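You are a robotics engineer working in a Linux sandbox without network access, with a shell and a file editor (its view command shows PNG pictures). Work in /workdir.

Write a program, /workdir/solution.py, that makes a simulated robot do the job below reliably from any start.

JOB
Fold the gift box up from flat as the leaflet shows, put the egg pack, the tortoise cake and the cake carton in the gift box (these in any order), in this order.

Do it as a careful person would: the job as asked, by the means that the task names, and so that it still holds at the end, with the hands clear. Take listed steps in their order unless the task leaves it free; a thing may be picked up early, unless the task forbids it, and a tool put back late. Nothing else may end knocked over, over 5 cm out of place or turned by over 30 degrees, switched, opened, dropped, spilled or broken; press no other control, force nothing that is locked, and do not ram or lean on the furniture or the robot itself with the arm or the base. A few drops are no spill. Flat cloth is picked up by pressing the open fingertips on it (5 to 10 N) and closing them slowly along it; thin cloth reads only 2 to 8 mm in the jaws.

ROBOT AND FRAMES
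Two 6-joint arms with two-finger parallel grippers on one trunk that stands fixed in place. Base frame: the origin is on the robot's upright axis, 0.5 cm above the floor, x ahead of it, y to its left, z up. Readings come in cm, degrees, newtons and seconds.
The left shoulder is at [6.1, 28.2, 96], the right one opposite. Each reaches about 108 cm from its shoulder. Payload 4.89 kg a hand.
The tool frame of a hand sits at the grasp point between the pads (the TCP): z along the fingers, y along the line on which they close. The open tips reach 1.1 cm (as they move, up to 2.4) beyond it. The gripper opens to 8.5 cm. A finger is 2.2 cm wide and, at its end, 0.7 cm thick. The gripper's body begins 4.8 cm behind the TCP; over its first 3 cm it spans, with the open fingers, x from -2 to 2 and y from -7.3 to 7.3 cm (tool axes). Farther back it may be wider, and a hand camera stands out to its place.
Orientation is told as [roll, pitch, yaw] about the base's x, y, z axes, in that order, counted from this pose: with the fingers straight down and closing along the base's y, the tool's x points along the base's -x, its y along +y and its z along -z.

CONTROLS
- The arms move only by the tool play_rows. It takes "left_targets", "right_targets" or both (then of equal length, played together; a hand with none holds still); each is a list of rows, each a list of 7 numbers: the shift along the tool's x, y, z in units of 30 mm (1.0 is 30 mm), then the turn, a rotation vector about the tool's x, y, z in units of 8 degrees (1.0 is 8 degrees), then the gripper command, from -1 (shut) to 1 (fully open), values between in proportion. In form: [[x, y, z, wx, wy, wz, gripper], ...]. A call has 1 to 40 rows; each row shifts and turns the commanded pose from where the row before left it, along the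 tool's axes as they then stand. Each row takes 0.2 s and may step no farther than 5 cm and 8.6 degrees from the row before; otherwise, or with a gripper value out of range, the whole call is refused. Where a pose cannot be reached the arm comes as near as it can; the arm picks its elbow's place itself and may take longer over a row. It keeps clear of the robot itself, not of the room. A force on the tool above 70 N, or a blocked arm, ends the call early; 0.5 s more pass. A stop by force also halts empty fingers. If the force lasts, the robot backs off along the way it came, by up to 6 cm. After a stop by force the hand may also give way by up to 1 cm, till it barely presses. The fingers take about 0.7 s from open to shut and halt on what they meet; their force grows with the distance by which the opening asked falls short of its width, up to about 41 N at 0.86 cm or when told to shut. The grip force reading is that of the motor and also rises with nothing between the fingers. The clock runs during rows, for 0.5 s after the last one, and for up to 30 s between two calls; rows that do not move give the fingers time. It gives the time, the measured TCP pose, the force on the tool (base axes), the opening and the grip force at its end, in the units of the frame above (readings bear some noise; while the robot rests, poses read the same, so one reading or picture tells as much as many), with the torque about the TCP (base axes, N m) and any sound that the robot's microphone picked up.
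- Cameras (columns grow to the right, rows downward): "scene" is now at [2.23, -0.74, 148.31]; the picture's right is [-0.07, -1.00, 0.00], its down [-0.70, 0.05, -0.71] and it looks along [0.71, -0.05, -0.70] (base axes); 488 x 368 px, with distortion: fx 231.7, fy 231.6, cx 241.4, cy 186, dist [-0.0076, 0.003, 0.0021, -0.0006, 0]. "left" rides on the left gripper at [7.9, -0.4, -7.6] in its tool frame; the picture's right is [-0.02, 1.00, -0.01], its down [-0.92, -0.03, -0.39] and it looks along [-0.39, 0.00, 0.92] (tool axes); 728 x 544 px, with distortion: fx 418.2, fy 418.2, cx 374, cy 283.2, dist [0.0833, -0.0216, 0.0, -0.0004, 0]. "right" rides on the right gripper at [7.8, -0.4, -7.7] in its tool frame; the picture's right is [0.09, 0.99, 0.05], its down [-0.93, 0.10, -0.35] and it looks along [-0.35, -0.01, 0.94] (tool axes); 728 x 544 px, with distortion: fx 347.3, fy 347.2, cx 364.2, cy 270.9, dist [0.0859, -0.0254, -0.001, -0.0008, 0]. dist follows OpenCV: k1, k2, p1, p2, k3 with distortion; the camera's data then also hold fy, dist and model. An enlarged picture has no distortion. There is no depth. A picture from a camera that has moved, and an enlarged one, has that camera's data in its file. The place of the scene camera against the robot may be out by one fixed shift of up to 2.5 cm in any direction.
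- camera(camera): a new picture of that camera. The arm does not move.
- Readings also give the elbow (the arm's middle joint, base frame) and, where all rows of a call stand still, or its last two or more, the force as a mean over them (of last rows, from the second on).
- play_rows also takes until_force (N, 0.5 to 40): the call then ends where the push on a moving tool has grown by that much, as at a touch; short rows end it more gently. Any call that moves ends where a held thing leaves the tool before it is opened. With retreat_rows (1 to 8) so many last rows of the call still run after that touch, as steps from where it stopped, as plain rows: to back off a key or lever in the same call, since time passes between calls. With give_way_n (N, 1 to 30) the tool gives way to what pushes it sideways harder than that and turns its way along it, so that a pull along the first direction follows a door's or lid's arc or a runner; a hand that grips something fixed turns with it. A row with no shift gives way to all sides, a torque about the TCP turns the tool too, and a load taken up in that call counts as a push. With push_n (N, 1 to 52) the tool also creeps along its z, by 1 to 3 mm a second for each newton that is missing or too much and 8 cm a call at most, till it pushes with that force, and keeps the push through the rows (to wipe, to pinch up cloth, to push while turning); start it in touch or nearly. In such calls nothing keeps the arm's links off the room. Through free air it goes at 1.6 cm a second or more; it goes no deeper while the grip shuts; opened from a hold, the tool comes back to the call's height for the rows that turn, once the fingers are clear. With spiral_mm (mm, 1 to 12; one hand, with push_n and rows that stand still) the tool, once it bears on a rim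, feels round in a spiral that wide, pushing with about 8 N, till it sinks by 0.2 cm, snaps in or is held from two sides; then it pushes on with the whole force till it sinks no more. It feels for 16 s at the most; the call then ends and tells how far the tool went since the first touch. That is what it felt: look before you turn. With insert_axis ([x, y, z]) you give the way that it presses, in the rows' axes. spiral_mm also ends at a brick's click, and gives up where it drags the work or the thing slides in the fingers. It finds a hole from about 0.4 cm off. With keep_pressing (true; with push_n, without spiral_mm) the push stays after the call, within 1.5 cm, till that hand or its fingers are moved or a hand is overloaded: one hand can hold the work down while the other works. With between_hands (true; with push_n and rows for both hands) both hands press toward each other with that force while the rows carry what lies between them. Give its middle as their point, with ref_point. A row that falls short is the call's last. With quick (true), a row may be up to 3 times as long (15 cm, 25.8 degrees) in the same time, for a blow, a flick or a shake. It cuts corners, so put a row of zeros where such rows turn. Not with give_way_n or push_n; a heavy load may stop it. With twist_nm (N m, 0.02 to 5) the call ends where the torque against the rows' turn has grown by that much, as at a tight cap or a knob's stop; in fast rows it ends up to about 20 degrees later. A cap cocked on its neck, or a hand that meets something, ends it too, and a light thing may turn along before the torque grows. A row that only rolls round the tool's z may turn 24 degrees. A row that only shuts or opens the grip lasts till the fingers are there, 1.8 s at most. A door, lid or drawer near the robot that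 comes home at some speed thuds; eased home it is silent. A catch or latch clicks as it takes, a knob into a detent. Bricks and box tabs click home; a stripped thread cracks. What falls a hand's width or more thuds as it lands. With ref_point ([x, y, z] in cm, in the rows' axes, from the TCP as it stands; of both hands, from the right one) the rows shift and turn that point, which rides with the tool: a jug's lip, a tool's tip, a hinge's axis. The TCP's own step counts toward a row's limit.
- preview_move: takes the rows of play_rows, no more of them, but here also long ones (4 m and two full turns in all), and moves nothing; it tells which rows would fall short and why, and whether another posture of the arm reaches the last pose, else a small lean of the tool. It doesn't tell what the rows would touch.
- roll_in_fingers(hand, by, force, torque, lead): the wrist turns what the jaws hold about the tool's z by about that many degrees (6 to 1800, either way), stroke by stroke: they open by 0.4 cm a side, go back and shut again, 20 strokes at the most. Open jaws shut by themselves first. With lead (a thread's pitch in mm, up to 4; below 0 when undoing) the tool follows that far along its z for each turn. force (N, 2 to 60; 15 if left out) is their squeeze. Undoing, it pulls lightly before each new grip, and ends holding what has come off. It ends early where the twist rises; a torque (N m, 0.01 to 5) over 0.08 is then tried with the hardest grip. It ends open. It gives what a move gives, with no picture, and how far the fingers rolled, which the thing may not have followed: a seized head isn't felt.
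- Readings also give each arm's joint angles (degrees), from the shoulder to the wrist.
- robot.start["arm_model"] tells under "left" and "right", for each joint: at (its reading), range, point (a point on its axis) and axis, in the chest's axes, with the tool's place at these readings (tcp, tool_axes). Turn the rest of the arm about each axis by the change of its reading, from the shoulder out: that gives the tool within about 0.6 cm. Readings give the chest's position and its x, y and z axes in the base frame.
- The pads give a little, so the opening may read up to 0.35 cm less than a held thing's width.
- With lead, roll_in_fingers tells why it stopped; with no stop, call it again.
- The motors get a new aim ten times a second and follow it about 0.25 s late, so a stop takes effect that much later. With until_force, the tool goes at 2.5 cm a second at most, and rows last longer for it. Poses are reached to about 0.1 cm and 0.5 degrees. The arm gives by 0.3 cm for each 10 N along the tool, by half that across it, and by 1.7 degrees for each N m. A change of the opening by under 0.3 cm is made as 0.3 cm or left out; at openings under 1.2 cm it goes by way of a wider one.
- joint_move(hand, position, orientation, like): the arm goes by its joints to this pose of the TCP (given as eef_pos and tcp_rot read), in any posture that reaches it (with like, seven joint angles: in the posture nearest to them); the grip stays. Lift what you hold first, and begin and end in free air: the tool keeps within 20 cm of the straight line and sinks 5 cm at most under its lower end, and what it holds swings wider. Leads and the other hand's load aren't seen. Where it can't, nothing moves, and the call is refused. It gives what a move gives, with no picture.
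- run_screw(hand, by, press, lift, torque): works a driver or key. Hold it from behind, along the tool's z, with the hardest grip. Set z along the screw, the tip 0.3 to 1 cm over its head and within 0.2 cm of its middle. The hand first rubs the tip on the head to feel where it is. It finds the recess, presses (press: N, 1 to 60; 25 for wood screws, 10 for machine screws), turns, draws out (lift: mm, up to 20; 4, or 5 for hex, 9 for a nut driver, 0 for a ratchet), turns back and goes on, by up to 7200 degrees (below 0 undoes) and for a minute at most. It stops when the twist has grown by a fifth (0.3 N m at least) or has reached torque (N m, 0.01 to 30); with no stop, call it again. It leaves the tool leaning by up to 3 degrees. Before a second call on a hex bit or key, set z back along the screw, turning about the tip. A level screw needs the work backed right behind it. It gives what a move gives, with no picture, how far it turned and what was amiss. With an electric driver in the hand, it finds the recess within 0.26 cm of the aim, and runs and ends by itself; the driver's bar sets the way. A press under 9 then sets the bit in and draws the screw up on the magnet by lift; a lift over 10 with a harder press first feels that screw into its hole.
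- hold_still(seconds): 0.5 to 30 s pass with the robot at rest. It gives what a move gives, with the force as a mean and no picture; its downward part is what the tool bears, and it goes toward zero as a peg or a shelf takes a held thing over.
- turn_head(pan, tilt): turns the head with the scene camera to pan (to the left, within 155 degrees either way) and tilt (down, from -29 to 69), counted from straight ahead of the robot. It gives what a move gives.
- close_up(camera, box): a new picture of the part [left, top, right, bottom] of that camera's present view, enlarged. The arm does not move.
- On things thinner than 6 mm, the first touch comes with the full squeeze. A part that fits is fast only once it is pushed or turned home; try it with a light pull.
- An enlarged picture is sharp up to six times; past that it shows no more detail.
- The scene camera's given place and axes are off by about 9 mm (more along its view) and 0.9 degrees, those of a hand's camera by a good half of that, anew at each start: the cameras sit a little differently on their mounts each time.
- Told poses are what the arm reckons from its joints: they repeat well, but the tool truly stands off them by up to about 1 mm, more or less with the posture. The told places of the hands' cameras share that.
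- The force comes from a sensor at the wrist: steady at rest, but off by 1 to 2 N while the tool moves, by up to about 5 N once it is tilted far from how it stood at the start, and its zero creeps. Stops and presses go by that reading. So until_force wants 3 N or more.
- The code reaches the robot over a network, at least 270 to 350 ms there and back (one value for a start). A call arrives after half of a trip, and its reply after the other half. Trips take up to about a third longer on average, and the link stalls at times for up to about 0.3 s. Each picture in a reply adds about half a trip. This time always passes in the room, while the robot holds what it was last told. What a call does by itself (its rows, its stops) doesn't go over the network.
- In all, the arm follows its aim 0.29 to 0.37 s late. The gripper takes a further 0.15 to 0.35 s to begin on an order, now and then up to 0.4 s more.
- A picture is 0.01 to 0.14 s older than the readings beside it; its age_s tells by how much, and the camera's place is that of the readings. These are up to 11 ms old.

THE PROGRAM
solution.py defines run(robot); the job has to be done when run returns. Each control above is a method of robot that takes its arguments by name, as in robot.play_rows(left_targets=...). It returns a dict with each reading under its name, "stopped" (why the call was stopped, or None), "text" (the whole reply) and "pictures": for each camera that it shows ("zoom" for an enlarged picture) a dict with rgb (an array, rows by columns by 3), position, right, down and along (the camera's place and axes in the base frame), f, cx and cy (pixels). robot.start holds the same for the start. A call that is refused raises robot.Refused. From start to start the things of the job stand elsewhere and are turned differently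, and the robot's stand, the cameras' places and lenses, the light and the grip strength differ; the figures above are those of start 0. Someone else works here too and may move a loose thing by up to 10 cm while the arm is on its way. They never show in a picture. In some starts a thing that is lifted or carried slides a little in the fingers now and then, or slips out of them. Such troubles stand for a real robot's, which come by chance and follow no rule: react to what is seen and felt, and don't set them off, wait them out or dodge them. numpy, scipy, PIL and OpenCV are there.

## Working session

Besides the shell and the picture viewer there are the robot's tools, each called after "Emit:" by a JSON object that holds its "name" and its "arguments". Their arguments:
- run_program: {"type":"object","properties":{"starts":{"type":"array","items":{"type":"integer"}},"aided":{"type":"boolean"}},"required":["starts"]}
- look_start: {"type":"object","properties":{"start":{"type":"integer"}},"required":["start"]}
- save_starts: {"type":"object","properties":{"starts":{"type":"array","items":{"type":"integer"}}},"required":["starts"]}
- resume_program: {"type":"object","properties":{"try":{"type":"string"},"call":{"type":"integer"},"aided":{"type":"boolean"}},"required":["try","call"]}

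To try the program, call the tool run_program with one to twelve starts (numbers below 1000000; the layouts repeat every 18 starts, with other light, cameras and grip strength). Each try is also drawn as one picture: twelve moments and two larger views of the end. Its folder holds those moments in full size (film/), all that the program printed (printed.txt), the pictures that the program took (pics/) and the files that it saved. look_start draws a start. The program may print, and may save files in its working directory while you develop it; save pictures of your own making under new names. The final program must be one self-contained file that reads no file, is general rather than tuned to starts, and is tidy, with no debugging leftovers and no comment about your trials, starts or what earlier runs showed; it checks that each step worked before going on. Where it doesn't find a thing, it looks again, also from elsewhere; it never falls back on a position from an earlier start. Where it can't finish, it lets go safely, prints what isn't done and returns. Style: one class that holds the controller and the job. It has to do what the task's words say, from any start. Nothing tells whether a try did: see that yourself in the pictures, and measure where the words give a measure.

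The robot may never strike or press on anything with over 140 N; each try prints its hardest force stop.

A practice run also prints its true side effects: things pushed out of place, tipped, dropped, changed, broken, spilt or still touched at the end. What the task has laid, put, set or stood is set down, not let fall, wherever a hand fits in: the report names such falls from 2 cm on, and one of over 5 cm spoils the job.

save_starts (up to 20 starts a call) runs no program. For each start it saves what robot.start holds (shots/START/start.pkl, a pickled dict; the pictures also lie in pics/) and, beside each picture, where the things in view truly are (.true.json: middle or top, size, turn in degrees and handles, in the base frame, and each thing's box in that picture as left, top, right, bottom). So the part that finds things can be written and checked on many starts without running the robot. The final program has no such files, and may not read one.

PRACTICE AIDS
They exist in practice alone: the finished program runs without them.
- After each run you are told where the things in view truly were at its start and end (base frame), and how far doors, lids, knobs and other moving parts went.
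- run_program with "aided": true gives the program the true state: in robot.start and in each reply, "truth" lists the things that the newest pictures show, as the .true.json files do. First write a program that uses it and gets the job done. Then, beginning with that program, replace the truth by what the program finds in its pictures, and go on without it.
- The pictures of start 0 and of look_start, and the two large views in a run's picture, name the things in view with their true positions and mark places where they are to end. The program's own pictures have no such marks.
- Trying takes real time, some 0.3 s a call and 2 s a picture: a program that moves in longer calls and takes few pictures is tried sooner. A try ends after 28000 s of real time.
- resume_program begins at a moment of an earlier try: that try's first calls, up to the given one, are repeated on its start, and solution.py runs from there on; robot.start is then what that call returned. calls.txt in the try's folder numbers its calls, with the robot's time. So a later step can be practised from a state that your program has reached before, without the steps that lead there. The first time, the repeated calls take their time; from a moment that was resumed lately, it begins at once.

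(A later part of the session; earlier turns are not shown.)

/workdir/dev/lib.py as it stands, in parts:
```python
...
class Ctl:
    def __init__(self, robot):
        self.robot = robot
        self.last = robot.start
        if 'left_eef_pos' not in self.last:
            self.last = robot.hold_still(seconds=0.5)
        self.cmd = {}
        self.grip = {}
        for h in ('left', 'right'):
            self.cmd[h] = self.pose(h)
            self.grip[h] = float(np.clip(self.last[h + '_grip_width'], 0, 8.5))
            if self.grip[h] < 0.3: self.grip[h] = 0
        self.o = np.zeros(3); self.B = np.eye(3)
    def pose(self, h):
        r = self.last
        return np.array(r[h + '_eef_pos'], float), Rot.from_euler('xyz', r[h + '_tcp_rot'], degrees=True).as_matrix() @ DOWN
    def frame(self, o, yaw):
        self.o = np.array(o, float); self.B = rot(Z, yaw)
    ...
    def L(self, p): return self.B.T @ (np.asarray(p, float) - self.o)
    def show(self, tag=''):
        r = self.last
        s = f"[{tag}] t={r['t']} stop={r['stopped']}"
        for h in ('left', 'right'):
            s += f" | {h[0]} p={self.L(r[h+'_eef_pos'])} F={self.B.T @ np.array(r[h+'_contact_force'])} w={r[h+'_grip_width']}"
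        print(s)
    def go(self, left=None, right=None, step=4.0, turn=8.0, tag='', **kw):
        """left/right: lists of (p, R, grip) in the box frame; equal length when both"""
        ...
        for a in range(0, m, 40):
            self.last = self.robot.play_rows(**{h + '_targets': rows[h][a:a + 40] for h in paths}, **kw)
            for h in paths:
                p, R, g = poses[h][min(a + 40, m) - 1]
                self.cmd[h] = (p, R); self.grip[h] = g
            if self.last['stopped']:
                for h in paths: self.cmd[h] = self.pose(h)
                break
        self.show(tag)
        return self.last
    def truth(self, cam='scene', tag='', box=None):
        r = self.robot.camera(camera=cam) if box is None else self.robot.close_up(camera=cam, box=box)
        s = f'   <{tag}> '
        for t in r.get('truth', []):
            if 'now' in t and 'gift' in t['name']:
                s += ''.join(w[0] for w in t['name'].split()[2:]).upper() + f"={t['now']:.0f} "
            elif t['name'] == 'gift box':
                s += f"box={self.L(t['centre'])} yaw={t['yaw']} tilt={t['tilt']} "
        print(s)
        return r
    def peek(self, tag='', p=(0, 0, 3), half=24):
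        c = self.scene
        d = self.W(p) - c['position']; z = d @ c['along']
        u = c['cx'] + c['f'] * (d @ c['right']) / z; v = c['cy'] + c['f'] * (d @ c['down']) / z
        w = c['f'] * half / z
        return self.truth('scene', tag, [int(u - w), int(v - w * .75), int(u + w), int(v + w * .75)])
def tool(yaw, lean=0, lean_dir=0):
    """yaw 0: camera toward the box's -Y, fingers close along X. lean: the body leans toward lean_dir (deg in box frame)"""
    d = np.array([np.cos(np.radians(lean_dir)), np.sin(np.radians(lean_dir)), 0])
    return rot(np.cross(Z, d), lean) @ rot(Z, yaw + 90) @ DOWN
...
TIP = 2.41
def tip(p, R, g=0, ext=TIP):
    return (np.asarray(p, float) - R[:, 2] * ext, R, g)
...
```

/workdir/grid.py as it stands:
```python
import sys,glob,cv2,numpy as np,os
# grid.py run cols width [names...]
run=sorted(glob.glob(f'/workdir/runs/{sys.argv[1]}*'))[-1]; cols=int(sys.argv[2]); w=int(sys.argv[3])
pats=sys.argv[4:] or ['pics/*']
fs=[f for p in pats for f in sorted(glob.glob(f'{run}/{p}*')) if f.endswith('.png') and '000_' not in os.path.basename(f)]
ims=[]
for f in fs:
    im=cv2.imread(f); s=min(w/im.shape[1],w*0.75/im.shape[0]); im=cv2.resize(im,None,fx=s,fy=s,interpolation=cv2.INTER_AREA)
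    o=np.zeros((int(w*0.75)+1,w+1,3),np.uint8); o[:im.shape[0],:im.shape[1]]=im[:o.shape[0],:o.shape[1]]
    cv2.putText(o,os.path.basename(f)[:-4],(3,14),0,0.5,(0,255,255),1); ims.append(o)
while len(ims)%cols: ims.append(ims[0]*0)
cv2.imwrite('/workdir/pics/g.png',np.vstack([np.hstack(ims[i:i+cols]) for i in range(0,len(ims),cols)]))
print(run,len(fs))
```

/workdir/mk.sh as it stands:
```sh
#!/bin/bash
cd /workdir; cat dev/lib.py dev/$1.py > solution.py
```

View /workdir/pics/g.png

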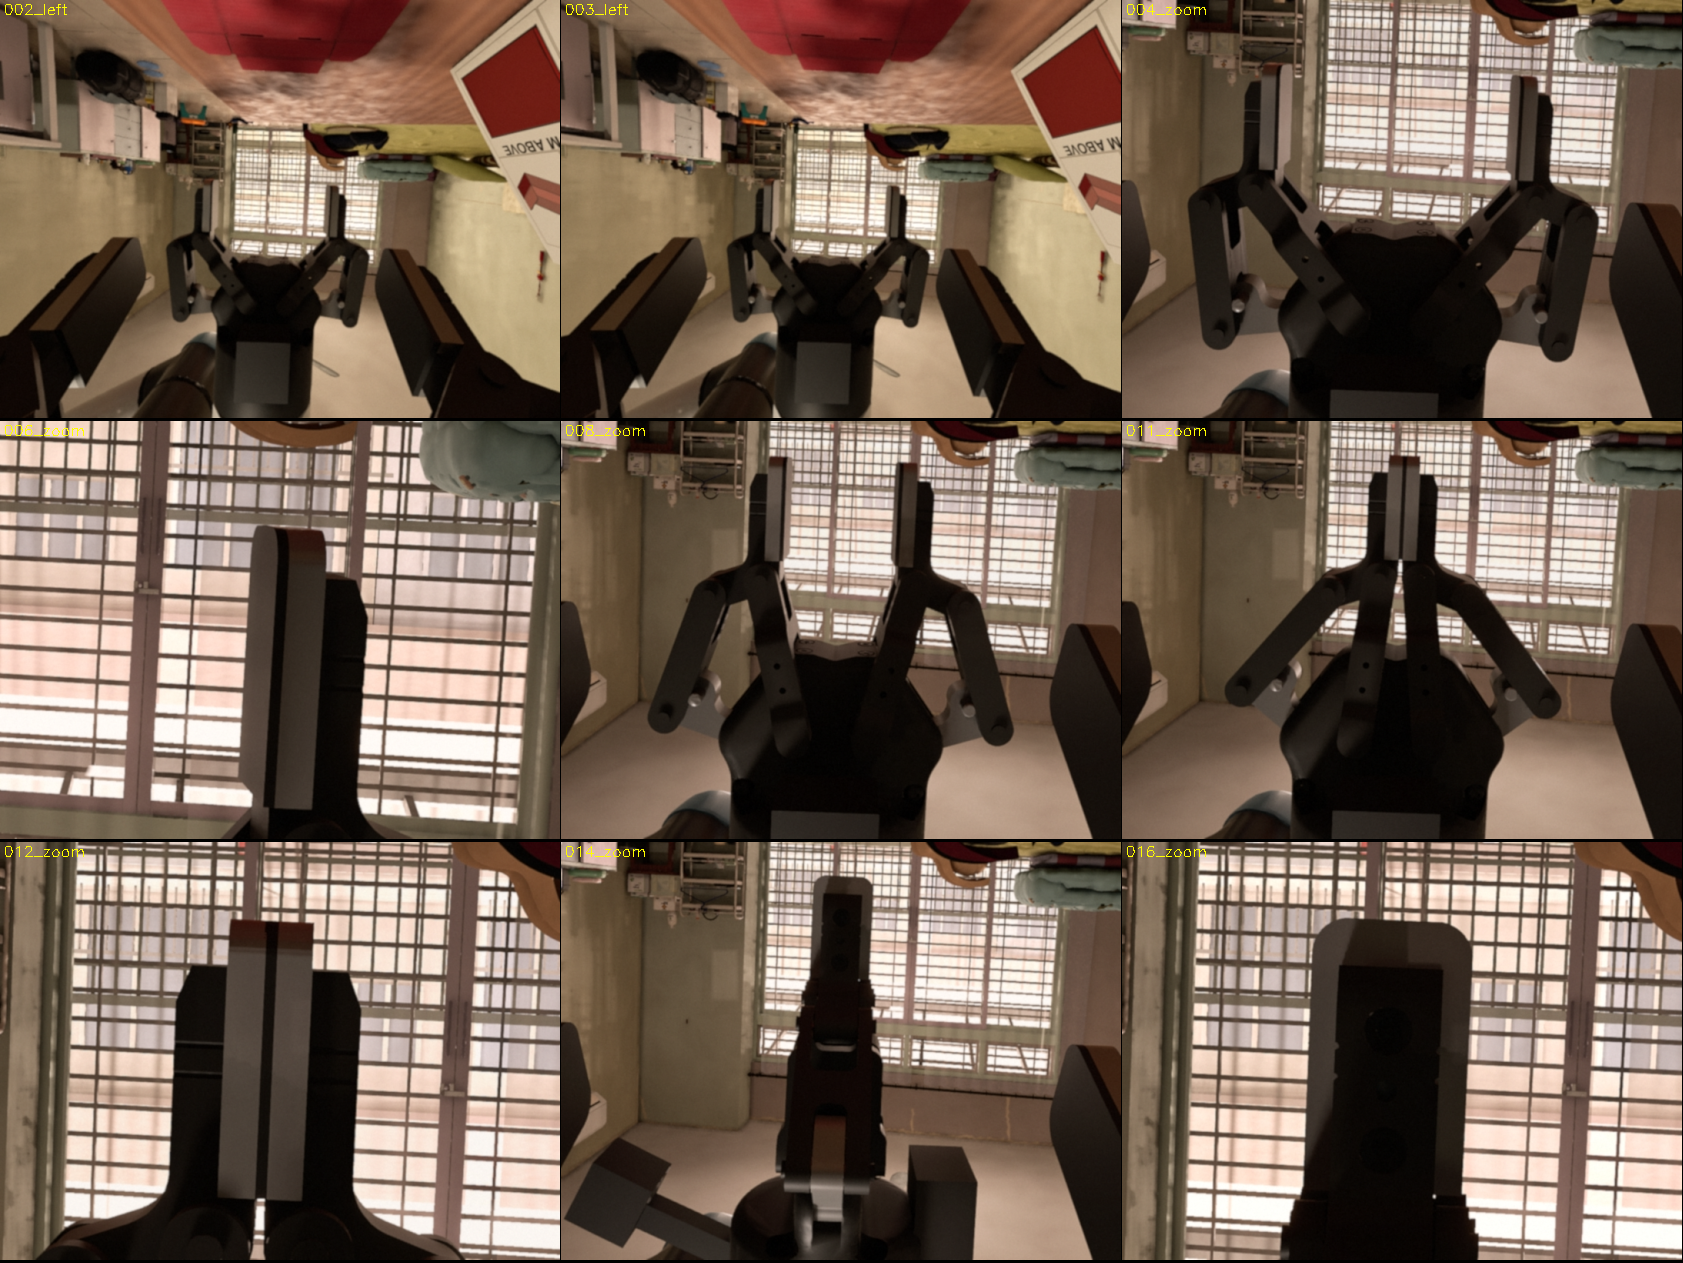

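```bash
cd /workdir; cat >> dev/lib.py <<'EOF'
def ext(g):
    return float(np.interp(g, [0, 1, 2, 3, 4, 5, 6, 7, 8, 8.5], [2.41, 2.42, 2.39, 2.32, 2.21, 2.05, 1.84, 1.58, 1.26, 1.08]))
def pad(p, R, g, side):
    """pose that puts the tip of one pad's face (side = +-1 along tool y) at p"""
    return (np.asarray(p, float) - R[:, 2] * ext(g) - R[:, 1] * side * g / 2, R, g)
EOF
cat > dev/e4.py <<'EOF'
def run(robot):
    c = Ctl(robot); c.scene = robot.start['pictures']['scene']
    c.frame([59.8, -19.8, 74.3], -82.8)
    RL = tool(-90, 15, 180); RR = tool(90, 3, -90)
    side = -np.sign(RR[1, 1])
    x = 5
    c.go(left=[tip((-5, 0, 12), RL, 8.5, 1.08), tip((-5, 0, 1.0), RL, 8.5, 1.08)], right=[pad((x, -12.3, 12), RR, 8.5, side), pad((x, -12.3, 0.6), RR, 8.5, side)], tag='above')
    c.go(left=[(None, None, None)] * 3, push_n=15, keep_pressing=True, insert_axis=list(RL.T @ -Z), tag='press')
    print(c.last['text'])
    c.go(right=[pad((x, -12.3, -0.5), RR, 8.5, side)], step=0.2, until_force=4, tag='touch table')
    p = c.L(c.cmd['right'][0]); z = p[2] - 0.04
    c.go(right=[((p[0], p[1], z), None, None)] * 2, tag='hover')
    c.go(right=[((p[0], p[1] + 1.5, z), None, None)], step=0.08, until_force=4, tag='edge')
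    c.peek('edge', half=20)
    p = c.L(c.cmd['right'][0])
    e = p + RR[:, 2] * ext(8.5) + RR[:, 1] * side * 4.25
    print('edge at', e)
    r = 5.2; pre = 0.15
    def arc(a):
        return pad(e + np.array([0, r - (r - pre) * np.cos(np.radians(a)), (r - pre) * np.sin(np.radians(a))]), tool(90, 3 + min(a, 20), -90), 8.5, side)
    for a in (0, 3, 6, 10, 15, 20, 30, 40):
        c.go(right=[arc(a)] * 3, tag=f'arc {a}')
        if a in (6, 20, 40): c.peek(a, half=20)
EOF
./mk.sh e4
```

```text
(no output)
```

Emit:
{"name": "run_program", "arguments": {"starts": [17], "aided": true}}

```text
start 17: the program ran to its end; ended at 26 s after 17 calls; force stops 0; side effects: month box is still touched; picture: runs/006_start17/film.png
truly, at the start (base frame, cm): gift box middle [59.8, -19.8, 74.4], turned -83.0 degrees; egg pack middle [66.4, 16.6, 77.4], turned -122.0 degrees; gift box inside top [60.2, -19.8, 74.5], turned -83.0 degrees; tortoise cake middle [56.6, 16.1, 76.0], turned 60.0 degrees; cake carton middle [47.8, 18.0, 76.8], turned -171.0 degrees; sweets tray middle [57.0, 17.0, 75.0], turned -100.0 degrees; gift box front wall middle [51.0, -21.0, 74.4], turned to 0.0 degrees (shut 90.0, open 0.0); gift box right front ear middle [52.7, -33.0, 74.4], turned to 0.0 degrees (shut 90.0, open 0.0); gift box right outer wall middle [61.4, -31.9, 74.4], turned to 0.0 degrees (shut 90.0, open 0.0); gift box right wall top middle [61.8, -34.7, 74.4], turned to 0.0 degrees (shut 90.0, open 0.0); gift box right inner wall middle [62.1, -37.5, 74.4], turned to 0.0 degrees (shut 90.0, open 0.0); gift box left front ear middle [49.6, -8.9, 74.4], turned to 0.0 degrees (shut 90.0, open 0.0); gift box left inner wall middle [57.5, -2.1, 74.4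], turned to 0.0 degrees (shut 90.0, open 0.0); gift box left outer wall middle [58.3, -7.7, 74.4], turned to 0.0 degrees (shut 90.0, open 0.0); gift box back wall middle [68.7, -18.7, 74.4], turned to 0.0 degrees (shut 90.0, open 0.0); gift box right back ear middle [70.1, -30.7, 74.4], turned to 0.0 degrees (shut 90.0, open 0.0)
truly, at the end (base frame, cm): gift box middle [59.9, -19.8, 74.4], turned -83.0 degrees; egg pack middle [66.4, 16.6, 77.4], turned -122.0 degrees; gift box inside top [60.3, -19.8, 74.5], turned -83.0 degrees; tortoise cake middle [56.6, 16.1, 76.0], turned 60.0 degrees; cake carton middle [47.8, 18.0, 76.8], turned -171.0 degrees; gift box left outer wall middle [58.3, -7.7, 74.4], turned to 0.0 degrees (shut 90.0, open 0.0); gift box front wall middle [51.0, -21.0, 74.4], turned to 0.0 degrees (shut 90.0, open 0.0); gift box right front ear middle [52.7, -33.0, 74.4], turned to 0.0 degrees (shut 90.0, open 0.0); gift box left wall top middle [57.9, -4.9, 74.4], turned to -0.0 degrees (shut 90.0, open 0.0); gift box back wall middle [68.8, -18.7, 74.4], turned to 0.0 degrees (shut 90.0, open 0.0); gift box left front ear middle [49.6, -8.9, 74.4], turned to 0.0 degrees (shut 90.0, open 0.0); gift box left back ear middle [67.0, -6.7, 74.4], turned to 0.0 degrees (shut 90.0, open 0.0); gift box right outer wall middle [61.4, -31.9, 74.4], turned to 0.0 degrees (shut 90.0, open 0.0); gift box left inner wall middle [57.6, -2.2, 74.4], turned to -0.0 degrees (shut 90.0, open 0.0); gift box right wall top middle [61.8, -34.7, 74.4], turned to -0.0 degrees (shut 90.0, open 0.0); gift box right inner wall middle [62.2, -37.5, 74.4], turned to -0.0 degrees (shut 90.0, open 0.0)
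truly, parts that move: gift box front wall turns from 90 (shut) to 0 (open) degrees: 0 at the start, 0 to 0 on the way, 0 at the end; gift box right front ear turns from 90 (shut) to 0 (open) degrees: 0 at the start, 0 to 0 on the way, 0 at the end; gift box right outer wall turns from 90 (shut) to 0 (open) degrees: 0 at the start, 0 to 0 on the way, 0 at the end; gift box right wall top turns from 90 (shut) to 0 (open) degrees: 0 at the start, 0 to 0 on the way, -0 at the end; gift box right inner wall turns from 90 (shut) to 0 (open) degrees: 0 at the start, 0 to 0 on the way, -0 at the end; gift box left front ear turns from 90 (shut) to 0 (open) degrees: 0 at the start, 0 to 0 on the way, 0 at the end; gift box left inner wall turns from 90 (shut) to 0 (open) degrees: 0 at the start, 0 to 0 on the way, -0 at the end; gift box left outer wall turns from 90 (shut) to 0 (open) degrees: 0 at the start, 0 to 0 on the way, 0 at the end
ft joints allow a turn about the tool's z of: [120.0, -220.0]
chest position: [-0.03, 0.0, 96.0]
chest axes: [[1.0, 0.0, 0.0004], [0.0, 1.0, -0.0001], [-0.0004, 0.0001, 1.0]]
head pan, tilt: [-6.8, 52.6]
[touch table] t=7.6 stop=stopped in row 6 (right hand): the force on the tool changed by as much as was asked; the commanded pose now lies on the row's line, as far along as the tool got | l p=[-5.24  0.05  1.5 ] F=[-4.64 -3.24 15.7 ] w=8.57 | r p=[ 4.95 -8.15  1.34] F=[-0.2   0.03  0.3 ] w=8.52
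[hover] t=8.9 stop=None | l p=[-5.24  0.05  1.5 ] F=[-4.64 -3.24 15.8 ] w=8.57 | r p=[ 4.95 -8.15  1.33] F=[0.03 1.   1.9 ] w=8.52
[edge] t=10.6 stop=stopped in row 4 (right hand): the force on the tool changed by as much as was asked; the commanded pose now lies on the row's line, as far along as the tool got | l p=[-5.24  0.05  1.5 ] F=[-4.42 -3.07 15.6 ] w=8.57 | r p=[ 4.94 -8.1   1.34] F=[-0.22 -0.17  0.1 ] w=8.52
   <edge> box=[0.01 0.1  0.1 ] yaw=-83.0 tilt=0 FW=0 LOW=0 RFE=0 LWT=-0 BW=0 ROW=0 LFE=0 LBE=0 LIW=-0 RWT=-0 RIW=-0 
edge at [  4.94 -12.29   0.04]
[arc 0] t=12.7 stop=None | l p=[-5.23  0.06  1.5 ] F=[-4.31 -2.98 15.7 ] w=8.57 | r p=[ 5.01 -7.92  1.34] F=[ 0.91 -0.01  2.9 ] w=8.52
[arc 3] t=14.3 stop=None | l p=[-5.23  0.06  1.5 ] F=[-4.31 -2.98 15.8 ] w=8.57 | r p=[ 4.97 -8.02  1.8 ] F=[-0.21 -0.07 -0.5 ] w=8.52
[arc 6] t=15.8 stop=None | l p=[-5.22  0.06  1.5 ] F=[-4.47 -2.66 15.4 ] w=8.57 | r p=[ 4.93 -8.03  2.28] F=[-0.53 -0.23 -0.2 ] w=8.52
   <6> box=[0.01 0.1  0.1 ] yaw=-83.0 tilt=0 FW=0 LOW=0 RFE=0 LWT=-0 BW=0 ROW=0 LFE=0 LBE=0 LIW=-0 RWT=-0 RIW=-0 
[arc 10] t=18.1 stop=None | l p=[-5.22  0.07  1.5 ] F=[-4.1  -2.91 15.8 ] w=8.57 | r p=[ 4.96 -8.12  2.85] F=[-0.29  0.14  0.1 ] w=8.52
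[arc 15] t=19.6 stop=None | l p=[-5.22  0.07  1.5 ] F=[-4.26 -2.59 15.6 ] w=8.57 | r p=[ 4.99 -8.19  3.64] F=[-1.03 -0.17 -0.3 ] w=8.52
[arc 20] t=21.4 stop=None | l p=[-5.22  0.07  1.5 ] F=[-3.9  -2.93 15.7 ] w=8.57 | r p=[ 4.95 -8.35  4.37] F=[-0.82 -0.1  -0.2 ] w=8.52
   <20> box=[0.01 0.1  0.1 ] yaw=-83.0 tilt=0 FW=0 LOW=0 RFE=0 LWT=-0 BW=0 LFE=0 LBE=0 ROW=0 LIW=-0 RWT=-0 RIW=-0 
[arc 30] t=23.5 stop=None | l p=[-5.22  0.07  1.5 ] F=[-3.87 -2.74 15.6 ] w=8.57 | r p=[ 4.95 -7.89  5.18] F=[-1.24 -0.25 -0.1 ] w=8.52
[arc 40] t=25.0 stop=None | l p=[-5.22  0.08  1.5 ] F=[-3.92 -2.33 15.7 ] w=8.57 | r p=[ 4.96 -7.42  5.91] F=[-1.17 -0.46  0.1 ] w=8.52
   <40> box=[0.01 0.1  0.1 ] yaw=-83.0 tilt=0 LOW=0 FW=0 RFE=0 LWT=-0 BW=0 LFE=0 LBE=0 ROW=0 LIW=-0 RWT=-0 RIW=-0
```

```bash
cd /workdir; cat $(ls -d runs/* | tail -1)/printed.txt | head -42 | grep -v -e joint -e elbow -e chest; python3 grid.py 0 4 400
```

```text
[above] t=4.0 stop=None | l p=[-5.23 -0.01  2.04] F=[-0.98  0.22  0.1 ] w=8.52 | r p=[ 4.98 -8.17  1.94] F=[-0.45 -0.35  0.3 ] w=8.52
[press] t=5.6 stop=None | l p=[-5.24  0.05  1.5 ] F=[-5.05 -3.29 16.9 ] w=8.57 | r p=[ 4.96 -8.18  1.96] F=[-0.34 -0.26 -0.1 ] w=8.52
t: 5.6
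left_eef_pos: [59.19, -14.6, 75.8]
left_tcp_rot: [0.1, -15.0, -83.0]
left_contact_force: [-3.9, 4.6, 16.9]
left_mean force: [-2.27, 3.18, 10.33]
left_still pressing with: 15
left_moment: [-0.05, 0.27, -0.04]
left_grip_width: 8.57
left_grasp_force: 0.0
right_eef_pos: [52.31, -25.75, 76.26]
right_tcp_rot: [-2.9, -0.1, 97.4]
right_contact_force: [-0.3, 0.3, -0.1]
right_mean force: [-0.25, 0.43, 0.01]
right_moment: [-0.05, -0.04, 0.0]
right_grip_width: 8.52
right_grasp_force: 0.1
head pan, tilt: [-6.8, 52.6]
[touch table] t=7.6 stop=stopped in row 6 (right hand): the force on the tool changed by as much as was asked; the commanded pose now lies on the row's line, as far along as the tool got | l p=[-5.24  0.05  1.5 ] F=[-4.64 -3.24 15.7 ] w=8.57 | r p=[ 4.95 -8.15  1.34] F=[-0.2   0.03  0.3 ] w=8.52
[hover] t=8.9 stop=None | l p=[-5.24  0.05  1.5 ] F=[-4.64 -3.24 15.8 ] w=8.57 | r p=[ 4.95 -8.15  1.33] F=[0.03 1.   1.9 ] w=8.52
[edge] t=10.6 stop=stopped in row 4 (right hand): the force on the tool changed by as much as was asked; the commanded pose now lies on the row's line, as far along as the tool got | l p=[-5.24  0.05  1.5 ] F=[-4.42 -3.07 15.6 ] w=8.57 | r p=[ 4.94 -8.1   1.34] F=[-0.22 -0.17  0.1 ] w=8.52
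   <edge> box=[0.01 0.1  0.1 ] yaw=-83.0 tilt=0 FW=0 LOW=0 RFE=0 LWT=-0 BW=0 ROW=0 LFE=0 LBE=0 LIW=-0 RWT=-0 RIW=-0 
edge at [  4.94 -12.29   0.04]
[arc 0] t=12.7 stop=None | l p=[-5.23  0.06  1.5 ] F=[-4.31 -2.98 15.7 ] w=8.57 | r p=[ 5.01 -7.92  1.34] F=[ 0.91 -0.01  2.9 ] w=8.52
[arc 3] t=14.3 stop=None | l p=[-5.23  0.06  1.5 ] F=[-4.31 -2.98 15.8 ] w=8.57 | r p=[ 4.97 -8.02  1.8 ] F=[-0.21 -0.07 -0.5 ] w=8.52
[arc 6] t=15.8 stop=None | l p=[-5.22  0.06  1.5 ] F=[-4.47 -2.66 15.4 ] w=8.57 | r p=[ 4.93 -8.03  2.28] F=[-0.53 -0.23 -0.2 ] w=8.52
   <6> box=[0.01 0.1  0.1 ] yaw=-83.0 tilt=0 FW=0 LOW=0 RFE=0 LWT=-0 BW=0 ROW=0 LFE=0 LBE=0 LIW=-0 RWT=-0 RIW=-0 
[arc 10] t=18.1 stop=None | l p=[-5.22  0.07  1.5 ] F=[-4.1  -2.91 15.8 ] w=8.57 | r p=[ 4.96 -8.12  2.85] F=[-0.29  0.14  0.1 ] w=8.52
[arc 15] t=19.6 stop=None | l p=[-5.22  0.07  1.5 ] F=[-4.26 -2.59 15.6 ] w=8.57 | r p=[ 4.99 -8.19  3.64] F=[-1.03 -0.17 -0.3 ] w=8.52
[arc 20] t=21.4 stop=None | l p=[-5.22  0.07  1.5 ] F=[-3.9  -2.93 15.7 ] w=8.57 | r p=[ 4.95 -8.35  4.37] F=[-0.82 -0.1  -0.2 ] w=8.52
   <20> box=[0.01 0.1  0.1 ] yaw=-83.0 tilt=0 FW=0 LOW=0 RFE=0 LWT=-0 BW=0 LFE=0 LBE=0 ROW=0 LIW=-0 RWT=-0 RIW=-0 
[arc 30] t=23.5 stop=None | l p=[-5.22  0.07  1.5 ] F=[-3.87 -2.74 15.6 ] w=8.57 | r p=[ 4.95 -7.89  5.18] F=[-1.24 -0.25 -0.1 ] w=8.52
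[arc 40] t=25.0 stop=None | l p=[-5.22  0.08  1.5 ] F=[-3.92 -2.33 15.7 ] w=8.57 | r p=[ 4.96 -7.42  5.91] F=[-1.17 -0.46  0.1 ] w=8.52
   <40> box=[0.01 0.1  0.1 ] yaw=-83.0 tilt=0 LOW=0 FW=0 RFE=0 LWT=-0 BW=0 LFE=0 LBE=0 ROW=0 LIW=-0 RWT=-0 RIW=-0 
/workdir/runs/006_start17 4
```

View /workdir/pics/g.png

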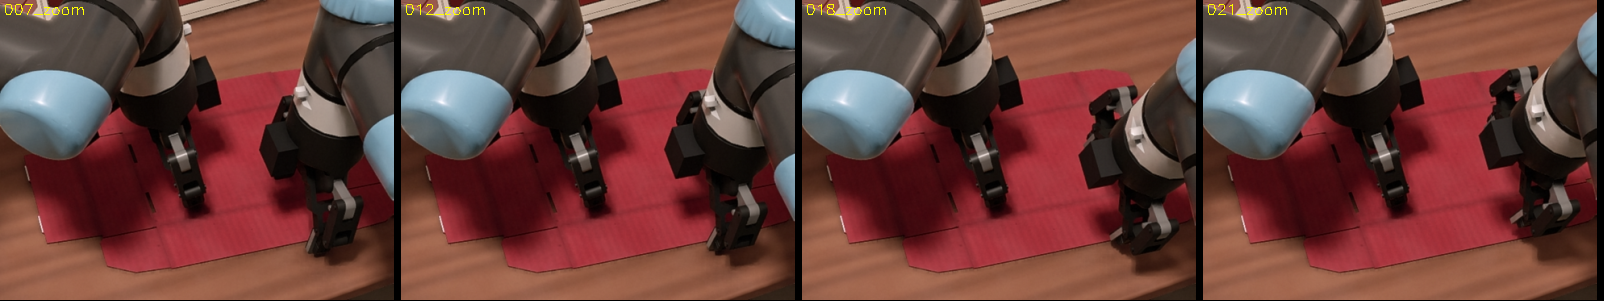

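```bash
cd /workdir; python3 - <<'EOF'
s=open('dev/lib.py').read()
s=s.replace('''s = f"[{tag}] t={r['t']} stop={r['stopped']}"''','''s = f"[{tag}] {'STOP ' + r['stopped'][8:75] if r['stopped'] else ''}" + ''.join(f' {k}:{v}' for k, v in r.items() if 'sound' in k or 'hear' in k or 'short' in k)''')
s=s.replace('''        for h in ('left', 'right'):
            s += f" | {h[0]} p={self.L(r[h+'_eef_pos'])} F={self.B.T @ np.array(r[h+'_contact_force'])} w={r[h+'_grip_width']}"''','''        if not tag and not r['stopped']: return
        for h in hands:
            s += f" | {h[0]} p={fmt(self.L(r[h+'_eef_pos']), 2)} F={fmt(self.B.T @ np.array(r[h+'_contact_force']), 1)} w={r[h+'_grip_width']}"''')
s=s.replace("def show(self, tag=''):","def show(self, tag='', hands=('left', 'right')):").replace("self.show(tag)","self.show(tag, list(paths))")
s=s.replace("box={self.L(t['centre'])}","box={fmt(self.L(t['centre']), 1)}")
s+='''
def fmt(v, n=2): return '(' + ','.join(f'{x:.{n}f}' for x in v) + ')'
'''
open('dev/lib.py','w').write(s)
EOF
cat > dev/e4.py <<'EOF'
def run(robot):
    c = Ctl(robot); c.scene = robot.start['pictures']['scene']
    c.frame([59.8, -19.8, 74.3], -82.8)
    RL = tool(-90, 15, 180); RR = tool(90, 3, -90)
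    side = -np.sign(RR[1, 1])
    x = 5
    c.go(left=[tip((-5, 0, 12), RL, 8.5, 1.08), tip((-5, 0, 1.0), RL, 8.5, 1.08)], right=[pad((x, -12.0, 12), RR, 8.5, side), pad((x, -12.0, 0.6), RR, 8.5, side)])
    c.go(left=[(None, None, None)] * 3, push_n=20, keep_pressing=True, insert_axis=list(RL.T @ -Z), tag='press')
    c.go(right=[pad((x, -12.0, -0.5), RR, 8.5, side)], step=0.2, until_force=4, tag='touch table')
    p = c.L(c.cmd['right'][0]); z = p[2]
    for i in range(12):
        p = p + Y * 0.1
        c.go(right=[(p, None, None)], tag=f'in {p[1]:.2f}')
        if (c.B.T @ c.last['right_contact_force'])[1] < -5: break
    e = p + RR[:, 2] * ext(8.5) + RR[:, 1] * side * 4.25
    print('edge at', e)
    r = 5.2; pre = 0.0
    def arc(a):
        return pad(e + np.array([0, r - (r - pre) * np.cos(np.radians(a)), (r - pre) * np.sin(np.radians(a))]), tool(90, 3 + min(a, 20), -90), 8.5, side)
    for a in (1, 2, 4, 6, 10, 15, 20, 30, 40):
        c.go(right=[arc(a)] * 1, tag=f'arc {a}')
        if a in (6, 20, 40): c.peek(a, half=20)
EOF
./mk.sh e4
```

```text
(no output)
```

Emit:
{"name": "run_program", "arguments": {"starts": [17], "aided": true}}

```text
start 17: the program ran to its end; ended at 35 s after 27 calls; force stops 0; side effects: month box is still touched; picture: runs/007_start17/film.png
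truly, at the start (base frame, cm): gift box middle [59.8, -19.8, 74.4], turned -83.0 degrees; egg pack middle [66.4, 16.6, 77.4], turned -122.0 degrees; gift box inside top [60.2, -19.8, 74.5], turned -83.0 degrees; tortoise cake middle [56.6, 16.1, 76.0], turned 60.0 degrees; cake carton middle [47.8, 18.0, 76.8], turned -171.0 degrees; sweets tray middle [57.0, 17.0, 75.0], turned -100.0 degrees; gift box front wall middle [51.0, -21.0, 74.4], turned to 0.0 degrees (shut 90.0, open 0.0); gift box right front ear middle [52.7, -33.0, 74.4], turned to 0.0 degrees (shut 90.0, open 0.0); gift box right outer wall middle [61.4, -31.9, 74.4], turned to 0.0 degrees (shut 90.0, open 0.0); gift box right wall top middle [61.8, -34.7, 74.4], turned to 0.0 degrees (shut 90.0, open 0.0); gift box right inner wall middle [62.1, -37.5, 74.4], turned to 0.0 degrees (shut 90.0, open 0.0); gift box left front ear middle [49.6, -8.9, 74.4], turned to 0.0 degrees (shut 90.0, open 0.0); gift box left inner wall middle [57.5, -2.1, 74.4], turned to 0.0 degrees (shut 90.0, open 0.0); gift box left outer wall middle [58.3, -7.7, 74.4], turned to 0.0 degrees (shut 90.0, open 0.0); gift box back wall middle [68.7, -18.7, 74.4], turned to 0.0 degrees (shut 90.0, open 0.0); gift box right back ear middle [70.1, -30.7, 74.4], turned to 0.0 degrees (shut 90.0, open 0.0)
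truly, at the end (base frame, cm): gift box middle [59.9, -19.8, 74.4], turned -83.0 degrees; egg pack middle [66.4, 16.6, 77.4], turned -122.0 degrees; gift box inside top [60.3, -19.8, 74.5], turned -83.0 degrees; tortoise cake middle [56.6, 16.1, 76.0], turned 60.0 degrees; cake carton middle [47.8, 18.0, 76.8], turned -171.0 degrees; gift box left outer wall middle [58.3, -7.7, 74.4], turned to 0.0 degrees (shut 90.0, open 0.0); gift box front wall middle [51.0, -21.0, 74.4], turned to 0.0 degrees (shut 90.0, open 0.0); gift box right front ear middle [52.7, -33.0, 74.4], turned to 0.0 degrees (shut 90.0, open 0.0); gift box left wall top middle [58.0, -4.9, 74.4], turned to -0.0 degrees (shut 90.0, open 0.0); gift box back wall middle [68.8, -18.7, 74.4], turned to 0.0 degrees (shut 90.0, open 0.0); gift box right outer wall middle [61.4, -31.9, 74.4], turned to -0.0 degrees (shut 90.0, open 0.0); gift box left front ear middle [49.6, -8.9, 74.4], turned to 0.0 degrees (shut 90.0, open 0.0); gift box left back ear middle [67.1, -6.7, 74.4], turned to 0.0 degrees (shut 90.0, open 0.0); gift box left inner wall middle [57.6, -2.2, 74.4], turned to -0.0 degrees (shut 90.0, open 0.0); gift box right wall top middle [61.8, -34.7, 74.4], turned to -0.0 degrees (shut 90.0, open 0.0); gift box right inner wall middle [62.2, -37.5, 74.4], turned to -0.0 degrees (shut 90.0, open 0.0)
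truly, parts that move: gift box front wall turns from 90 (shut) to 0 (open) degrees: 0 at the start, 0 to 0 on the way, 0 at the end; gift box right front ear turns from 90 (shut) to 0 (open) degrees: 0 at the start, 0 to 0 on the way, 0 at the end; gift box right outer wall turns from 90 (shut) to 0 (open) degrees: 0 at the start, 0 to 0 on the way, -0 at the end; gift box right wall top turns from 90 (shut) to 0 (open) degrees: 0 at the start, 0 to 0 on the way, -0 at the end; gift box right inner wall turns from 90 (shut) to 0 (open) degrees: 0 at the start, 0 to 0 on the way, -0 at the end; gift box left front ear turns from 90 (shut) to 0 (open) degrees: 0 at the start, 0 to 0 on the way, 0 at the end; gift box left inner wall turns from 90 (shut) to 0 (open) degrees: 0 at the start, 0 to 0 on the way, -0 at the end; gift box left outer wall turns from 90 (shut) to 0 (open) degrees: 0 at the start, 0 to 0 on the way, 0 at the end
[press]  | l p=(-5.24,0.01,1.49) F=(-5.6,-4.0,19.0) w=8.57
[touch table] STOP in row 6 (right hand): the force on the tool changed by as much as  | r p=(4.94,-7.86,1.35) F=(-0.1,-0.1,0.2) w=8.52
[in -7.76]  | r p=(4.97,-7.76,1.37) F=(-0.5,-0.4,0.1) w=8.52
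[in -7.66]  | r p=(4.98,-7.66,1.33) F=(-0.6,-0.1,1.1) w=8.52
[in -7.56]  | r p=(4.97,-7.54,1.34) F=(-0.3,-0.3,0.5) w=8.52
[in -7.46]  | r p=(4.99,-7.47,1.36) F=(0.2,-0.0,-0.3) w=8.52
[in -7.36]  | r p=(5.00,-7.41,1.32) F=(-0.5,-0.3,1.1) w=8.52
[in -7.26]  | r p=(4.96,-7.26,1.31) F=(0.6,-1.8,2.4) w=8.52
[in -7.16]  | r p=(4.94,-7.19,1.35) F=(-0.3,-2.8,2.8) w=8.52
[in -7.06]  | r p=(4.96,-7.10,1.41) F=(-0.7,-3.6,4.3) w=8.52
[in -6.96]  | r p=(4.98,-7.05,1.42) F=(-1.1,-4.3,5.4) w=8.52
[in -6.86]  | r p=(4.99,-6.98,1.46) F=(-0.6,-4.3,5.6) w=8.52
[in -6.76]  | r p=(5.00,-6.88,1.46) F=(-0.5,-4.2,5.7) w=8.57
[in -6.66]  | r p=(4.97,-6.74,1.46) F=(-0.7,-3.4,4.6) w=8.57
edge at [  4.94 -10.85   0.05]
[arc 1]  | r p=(4.98,-6.74,1.58) F=(-0.5,-1.8,3.7) w=8.52
[arc 2]  | r p=(5.00,-6.65,1.65) F=(-0.6,0.2,1.4) w=8.52
[arc 4]  | r p=(4.98,-6.72,1.89) F=(-0.8,-0.5,-0.5) w=8.52
[arc 6]  | r p=(4.99,-6.81,2.27) F=(-0.3,-0.4,-0.3) w=8.52
   <6> box=(0.0,0.1,0.1) yaw=-83.0 tilt=0 FW=-0 LOW=0 RFE=0 LWT=-0 ROW=-0 BW=0 LFE=0 LBE=0 RWT=-0 LIW=-0 RIW=-0 
[arc 10]  | r p=(4.99,-6.85,2.91) F=(-0.8,0.2,-0.3) w=8.52
[arc 15]  | r p=(4.99,-6.91,3.62) F=(-1.0,-0.1,0.0) w=8.52
[arc 20]  | r p=(4.97,-7.01,4.37) F=(-1.1,-0.4,-0.5) w=8.52
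   <20> box=(0.0,0.1,0.1) yaw=-83.0 tilt=0 FW=-0 LOW=0 RFE=0 LWT=-0 BW=0 ROW=-0 LFE=0 LBE=0 LIW=-0 RWT=-0 RIW=-0 
[arc 30]  | r p=(4.95,-6.60,5.17) F=(-1.0,-0.5,-0.2) w=8.52
[arc 40]  | r p=(4.97,-6.15,5.88) F=(-0.6,-0.3,0.2) w=8.52
   <40> box=(0.0,0.1,0.1) yaw=-83.0 tilt=0 LOW=0 FW=0 RFE=0 LWT=-0 BW=0 ROW=-0 LFE=0 LBE=0 LIW=-0 RWT=-0 RIW=-0
```

```bash
cd /workdir; cat > dev/e5.py <<'EOF'
def run(robot):
    c = Ctl(robot); c.scene = robot.start['pictures']['scene']
    c.frame([59.8, -19.8, 74.3], -82.8)
    c.show = lambda *a, **k: None
    def touch(pose_hi, pose_lo):
        c.go(right=[pose_hi])
        c.go(right=[pose_lo], step=0.1, until_force=3)
        p = c.L(c.cmd['right'][0])
        c.go(right=[(p - Z * 0.1, None, None)] * 2)
        P, R = c.pose('right'); F = c.B.T @ c.last['right_contact_force']
        c.go(right=[(p + Z * 0.6, None, None)])
        return c.L(P), c.B.T @ R, F
    c.go(right=[tip((16, -14, 8), tool(90))])
    for d in (90, 0):
        for a in (0, 5, 10, 20, 30, 40):
            R = tool(90, a, d)
            P, R, F = touch(tip((16, -14, 1.0), R), tip((16, -14, -0.3), R))
            t = P + R[:, 2] * TIP
            print('lean', d, a, f'{np.degrees(np.arccos(-R[2,2])):.1f}', 'tip z', f'{t[2]:.3f}', fmt(F, 1))
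    R = tool(90, 3, -90); side = -np.sign(R[1, 1])
    c.go(right=[pad((5, -12, 3), R, 8.5, side)] * 3)
    for y in np.arange(-11.8, -10.85, 0.1):
        P, Rm, F = touch(pad((5, y, 0.5), R, 8.5, side), pad((5, y, -0.3), R, 8.5, side))
        e = P + Rm[:, 2] * ext(8.5) + Rm[:, 1] * side * 4.25
        print('pad edge', fmt(e, 3), fmt(F, 1))
EOF
./mk.sh e5
```

```text
(no output)
```

Emit:
{"name": "run_program", "arguments": {"starts": [17], "aided": true}}

```text
start 17: the program ran to its end; ended at 148 s after 90 calls; force stops 0; side effects: the hand isn't clear of month box; picture: runs/008_start17/film.png
truly, at the start (base frame, cm): gift box middle [59.8, -19.8, 74.4], turned -83.0 degrees; egg pack middle [66.4, 16.6, 77.4], turned -122.0 degrees; gift box inside top [60.2, -19.8, 74.5], turned -83.0 degrees; tortoise cake middle [56.6, 16.1, 76.0], turned 60.0 degrees; cake carton middle [47.8, 18.0, 76.8], turned -171.0 degrees; sweets tray middle [57.0, 17.0, 75.0], turned -100.0 degrees; gift box front wall middle [51.0, -21.0, 74.4], turned to 0.0 degrees (shut 90.0, open 0.0); gift box right front ear middle [52.7, -33.0, 74.4], turned to 0.0 degrees (shut 90.0, open 0.0); gift box right outer wall middle [61.4, -31.9, 74.4], turned to 0.0 degrees (shut 90.0, open 0.0); gift box right wall top middle [61.8, -34.7, 74.4], turned to 0.0 degrees (shut 90.0, open 0.0); gift box right inner wall middle [62.1, -37.5, 74.4], turned to 0.0 degrees (shut 90.0, open 0.0); gift box left front ear middle [49.6, -8.9, 74.4], turned to 0.0 degrees (shut 90.0, open 0.0); gift box left inner wall middle [57.5, -2.1, 74.4], turned to 0.0 degrees (shut 90.0, open 0.0); gift box left outer wall middle [58.3, -7.7, 74.4], turned to 0.0 degrees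 (shut 90.0, open 0.0); gift box back wall middle [68.7, -18.7, 74.4], turned to 0.0 degrees (shut 90.0, open 0.0); gift box right back ear middle [70.1, -30.7, 74.4], turned to 0.0 degrees (shut 90.0, open 0.0)
truly, at the end (base frame, cm): gift box middle [59.8, -19.8, 74.4], turned -83.0 degrees; egg pack middle [66.4, 16.6, 77.4], turned -122.0 degrees; gift box inside top [60.2, -19.8, 74.5], turned -83.0 degrees; tortoise cake middle [56.6, 16.1, 76.0], turned 60.0 degrees; cake carton middle [47.8, 18.0, 76.8], turned -171.0 degrees; gift box front wall middle [50.9, -21.0, 74.4], turned to -0.0 degrees (shut 90.0, open 0.0); gift box right front ear middle [52.7, -33.0, 74.4], turned to 0.0 degrees (shut 90.0, open 0.0); gift box right outer wall middle [61.4, -31.9, 74.4], turned to 0.0 degrees (shut 90.0, open 0.0); gift box back wall middle [68.7, -18.7, 74.4], turned to 0.0 degrees (shut 90.0, open 0.0); gift box left front ear middle [49.5, -8.9, 74.4], turned to 0.0 degrees (shut 90.0, open 0.0); gift box left outer wall middle [58.3, -7.7, 74.4], turned to 0.0 degrees (shut 90.0, open 0.0); gift box left wall top middle [57.9, -4.9, 74.4], turned to -0.0 degrees (shut 90.0, open 0.0); gift box left back ear middle [67.0, -6.6, 74.4], turned to 0.0 degrees (shut 90.0, open 0.0); gift box left inner wall middle [57.5, -2.2, 74.4], turned to -0.0 degrees (shut 90.0, open 0.0); sweets tray middle [57.0, 17.0, 75.0], turned -100.0 degrees; gift box leaflet middle [89.2, -10.4, 87.6], turned -74.0 degrees
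truly, parts that move: gift box front wall turns from 90 (shut) to 0 (open) degrees: 0 at the start, 0 to 0 on the way, -0 at the end; gift box right front ear turns from 90 (shut) to 0 (open) degrees: 0 at the start, 0 to 0 on the way, 0 at the end; gift box right outer wall turns from 90 (shut) to 0 (open) degrees: 0 at the start, 0 to 0 on the way, 0 at the end; gift box right wall top turns from 90 (shut) to 0 (open) degrees: 0 at the start, 0 to 0 on the way, -0 at the end; gift box right inner wall turns from 90 (shut) to 0 (open) degrees: 0 at the start, 0 to 0 on the way, -0 at the end; gift box left front ear turns from 90 (shut) to 0 (open) degrees: 0 at the start, 0 to 0 on the way, 0 at the end; gift box left inner wall turns from 90 (shut) to 0 (open) degrees: 0 at the start, 0 to 0 on the way, -0 at the end; gift box left outer wall turns from 90 (shut) to 0 (open) degrees: 0 at the start, 0 to 0 on the way, 0 at the end
lean 90 0 0.1 tip z 0.000 (-0.1,-0.6,2.8)
lean 90 5 4.8 tip z 0.028 (-0.1,-1.0,3.2)
lean 90 10 10.2 tip z 0.078 (0.2,-0.4,3.0)
lean 90 20 20.1 tip z 0.127 (0.7,-0.4,2.8)
lean 90 30 29.8 tip z 0.209 (1.0,-0.5,2.8)
lean 90 40 40.0 tip z 0.284 (1.7,2.0,2.4)
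lean 0 0 0.2 tip z 0.000 (-0.3,-0.7,2.9)
lean 0 5 4.9 tip z 0.089 (-0.1,-1.0,3.3)
lean 0 10 10.0 tip z 0.177 (-0.4,-1.5,3.6)
lean 0 20 19.8 tip z 0.382 (-0.4,-1.5,4.7)
lean 0 30 30.2 tip z 0.567 (1.1,-2.4,4.9)
lean 0 40 39.8 tip z 0.709 (-0.4,-2.0,5.5)
pad edge (4.978,-11.840,0.042) (-0.2,0.4,3.3)
pad edge (4.977,-11.711,0.016) (-0.6,0.1,2.6)
pad edge (4.966,-11.620,0.062) (-0.3,-0.1,2.9)
pad edge (5.042,-11.526,0.039) (0.0,0.1,2.3)
pad edge (4.970,-11.376,0.158) (0.2,0.4,2.1)
pad edge (4.962,-11.361,0.144) (0.0,0.1,1.7)
pad edge (5.030,-11.161,0.199) (-0.1,0.3,2.3)
pad edge (4.983,-11.160,0.209) (-0.1,0.2,2.6)
pad edge (5.049,-10.993,0.218) (-0.2,0.2,2.5)
pad edge (4.975,-10.942,0.212) (0.1,-0.1,3.0)
```

```bash
cd /workdir; cat > dev/e6.py <<'EOF'
def run(robot):
    c = Ctl(robot); c.scene = robot.start['pictures']['scene']
    c.frame([59.8, -19.8, 74.3], -82.8)
    RL = tool(-90, 15, 180); RR = tool(0, 0, -90)
    x = 4
    c.go(left=[tip((-5, 0, 12), RL, 8.5, 1.08), tip((-5, 0, 1.0), RL, 8.5, 1.08)], right=[tip((x, -13.0, 12), RR), tip((x, -13.0, 0.6), RR)])
    c.go(left=[(None, None, None)] * 3, push_n=20, keep_pressing=True, insert_axis=list(RL.T @ -Z), tag='press')
    c.go(right=[tip((x, -13.0, -0.5), RR)], step=0.2, until_force=4, tag='touch table')
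    p = c.L(c.cmd['right'][0]) + Z * 0.03
    for i in range(10):
        p = p + Y * 0.1
        c.go(right=[(p, None, None)], tag=f'in {p[1]:.2f}')
        if (c.B.T @ c.last['right_contact_force'])[1] < -5: break
    e = p + RR[:, 2] * TIP - RR[:, 0] * 1.1
    print('edge at', e)
    r = 5.15; pre = 0.0
    def arc(a):
        R = tool(0, min(a, 20), -90)
        return tip(e + R[:, 0] * 1.1 + np.array([0, r - (r - pre) * np.cos(np.radians(a)), (r - pre) * np.sin(np.radians(a))]), R)
    for a in (1, 2, 4, 6, 10, 15, 20, 30, 40):
        c.go(right=[arc(a)] * 1, tag=f'arc {a}')
        if a in (6, 20, 40): c.peek(a, half=20)
EOF
./mk.sh e6
```

```text
(no output)
```

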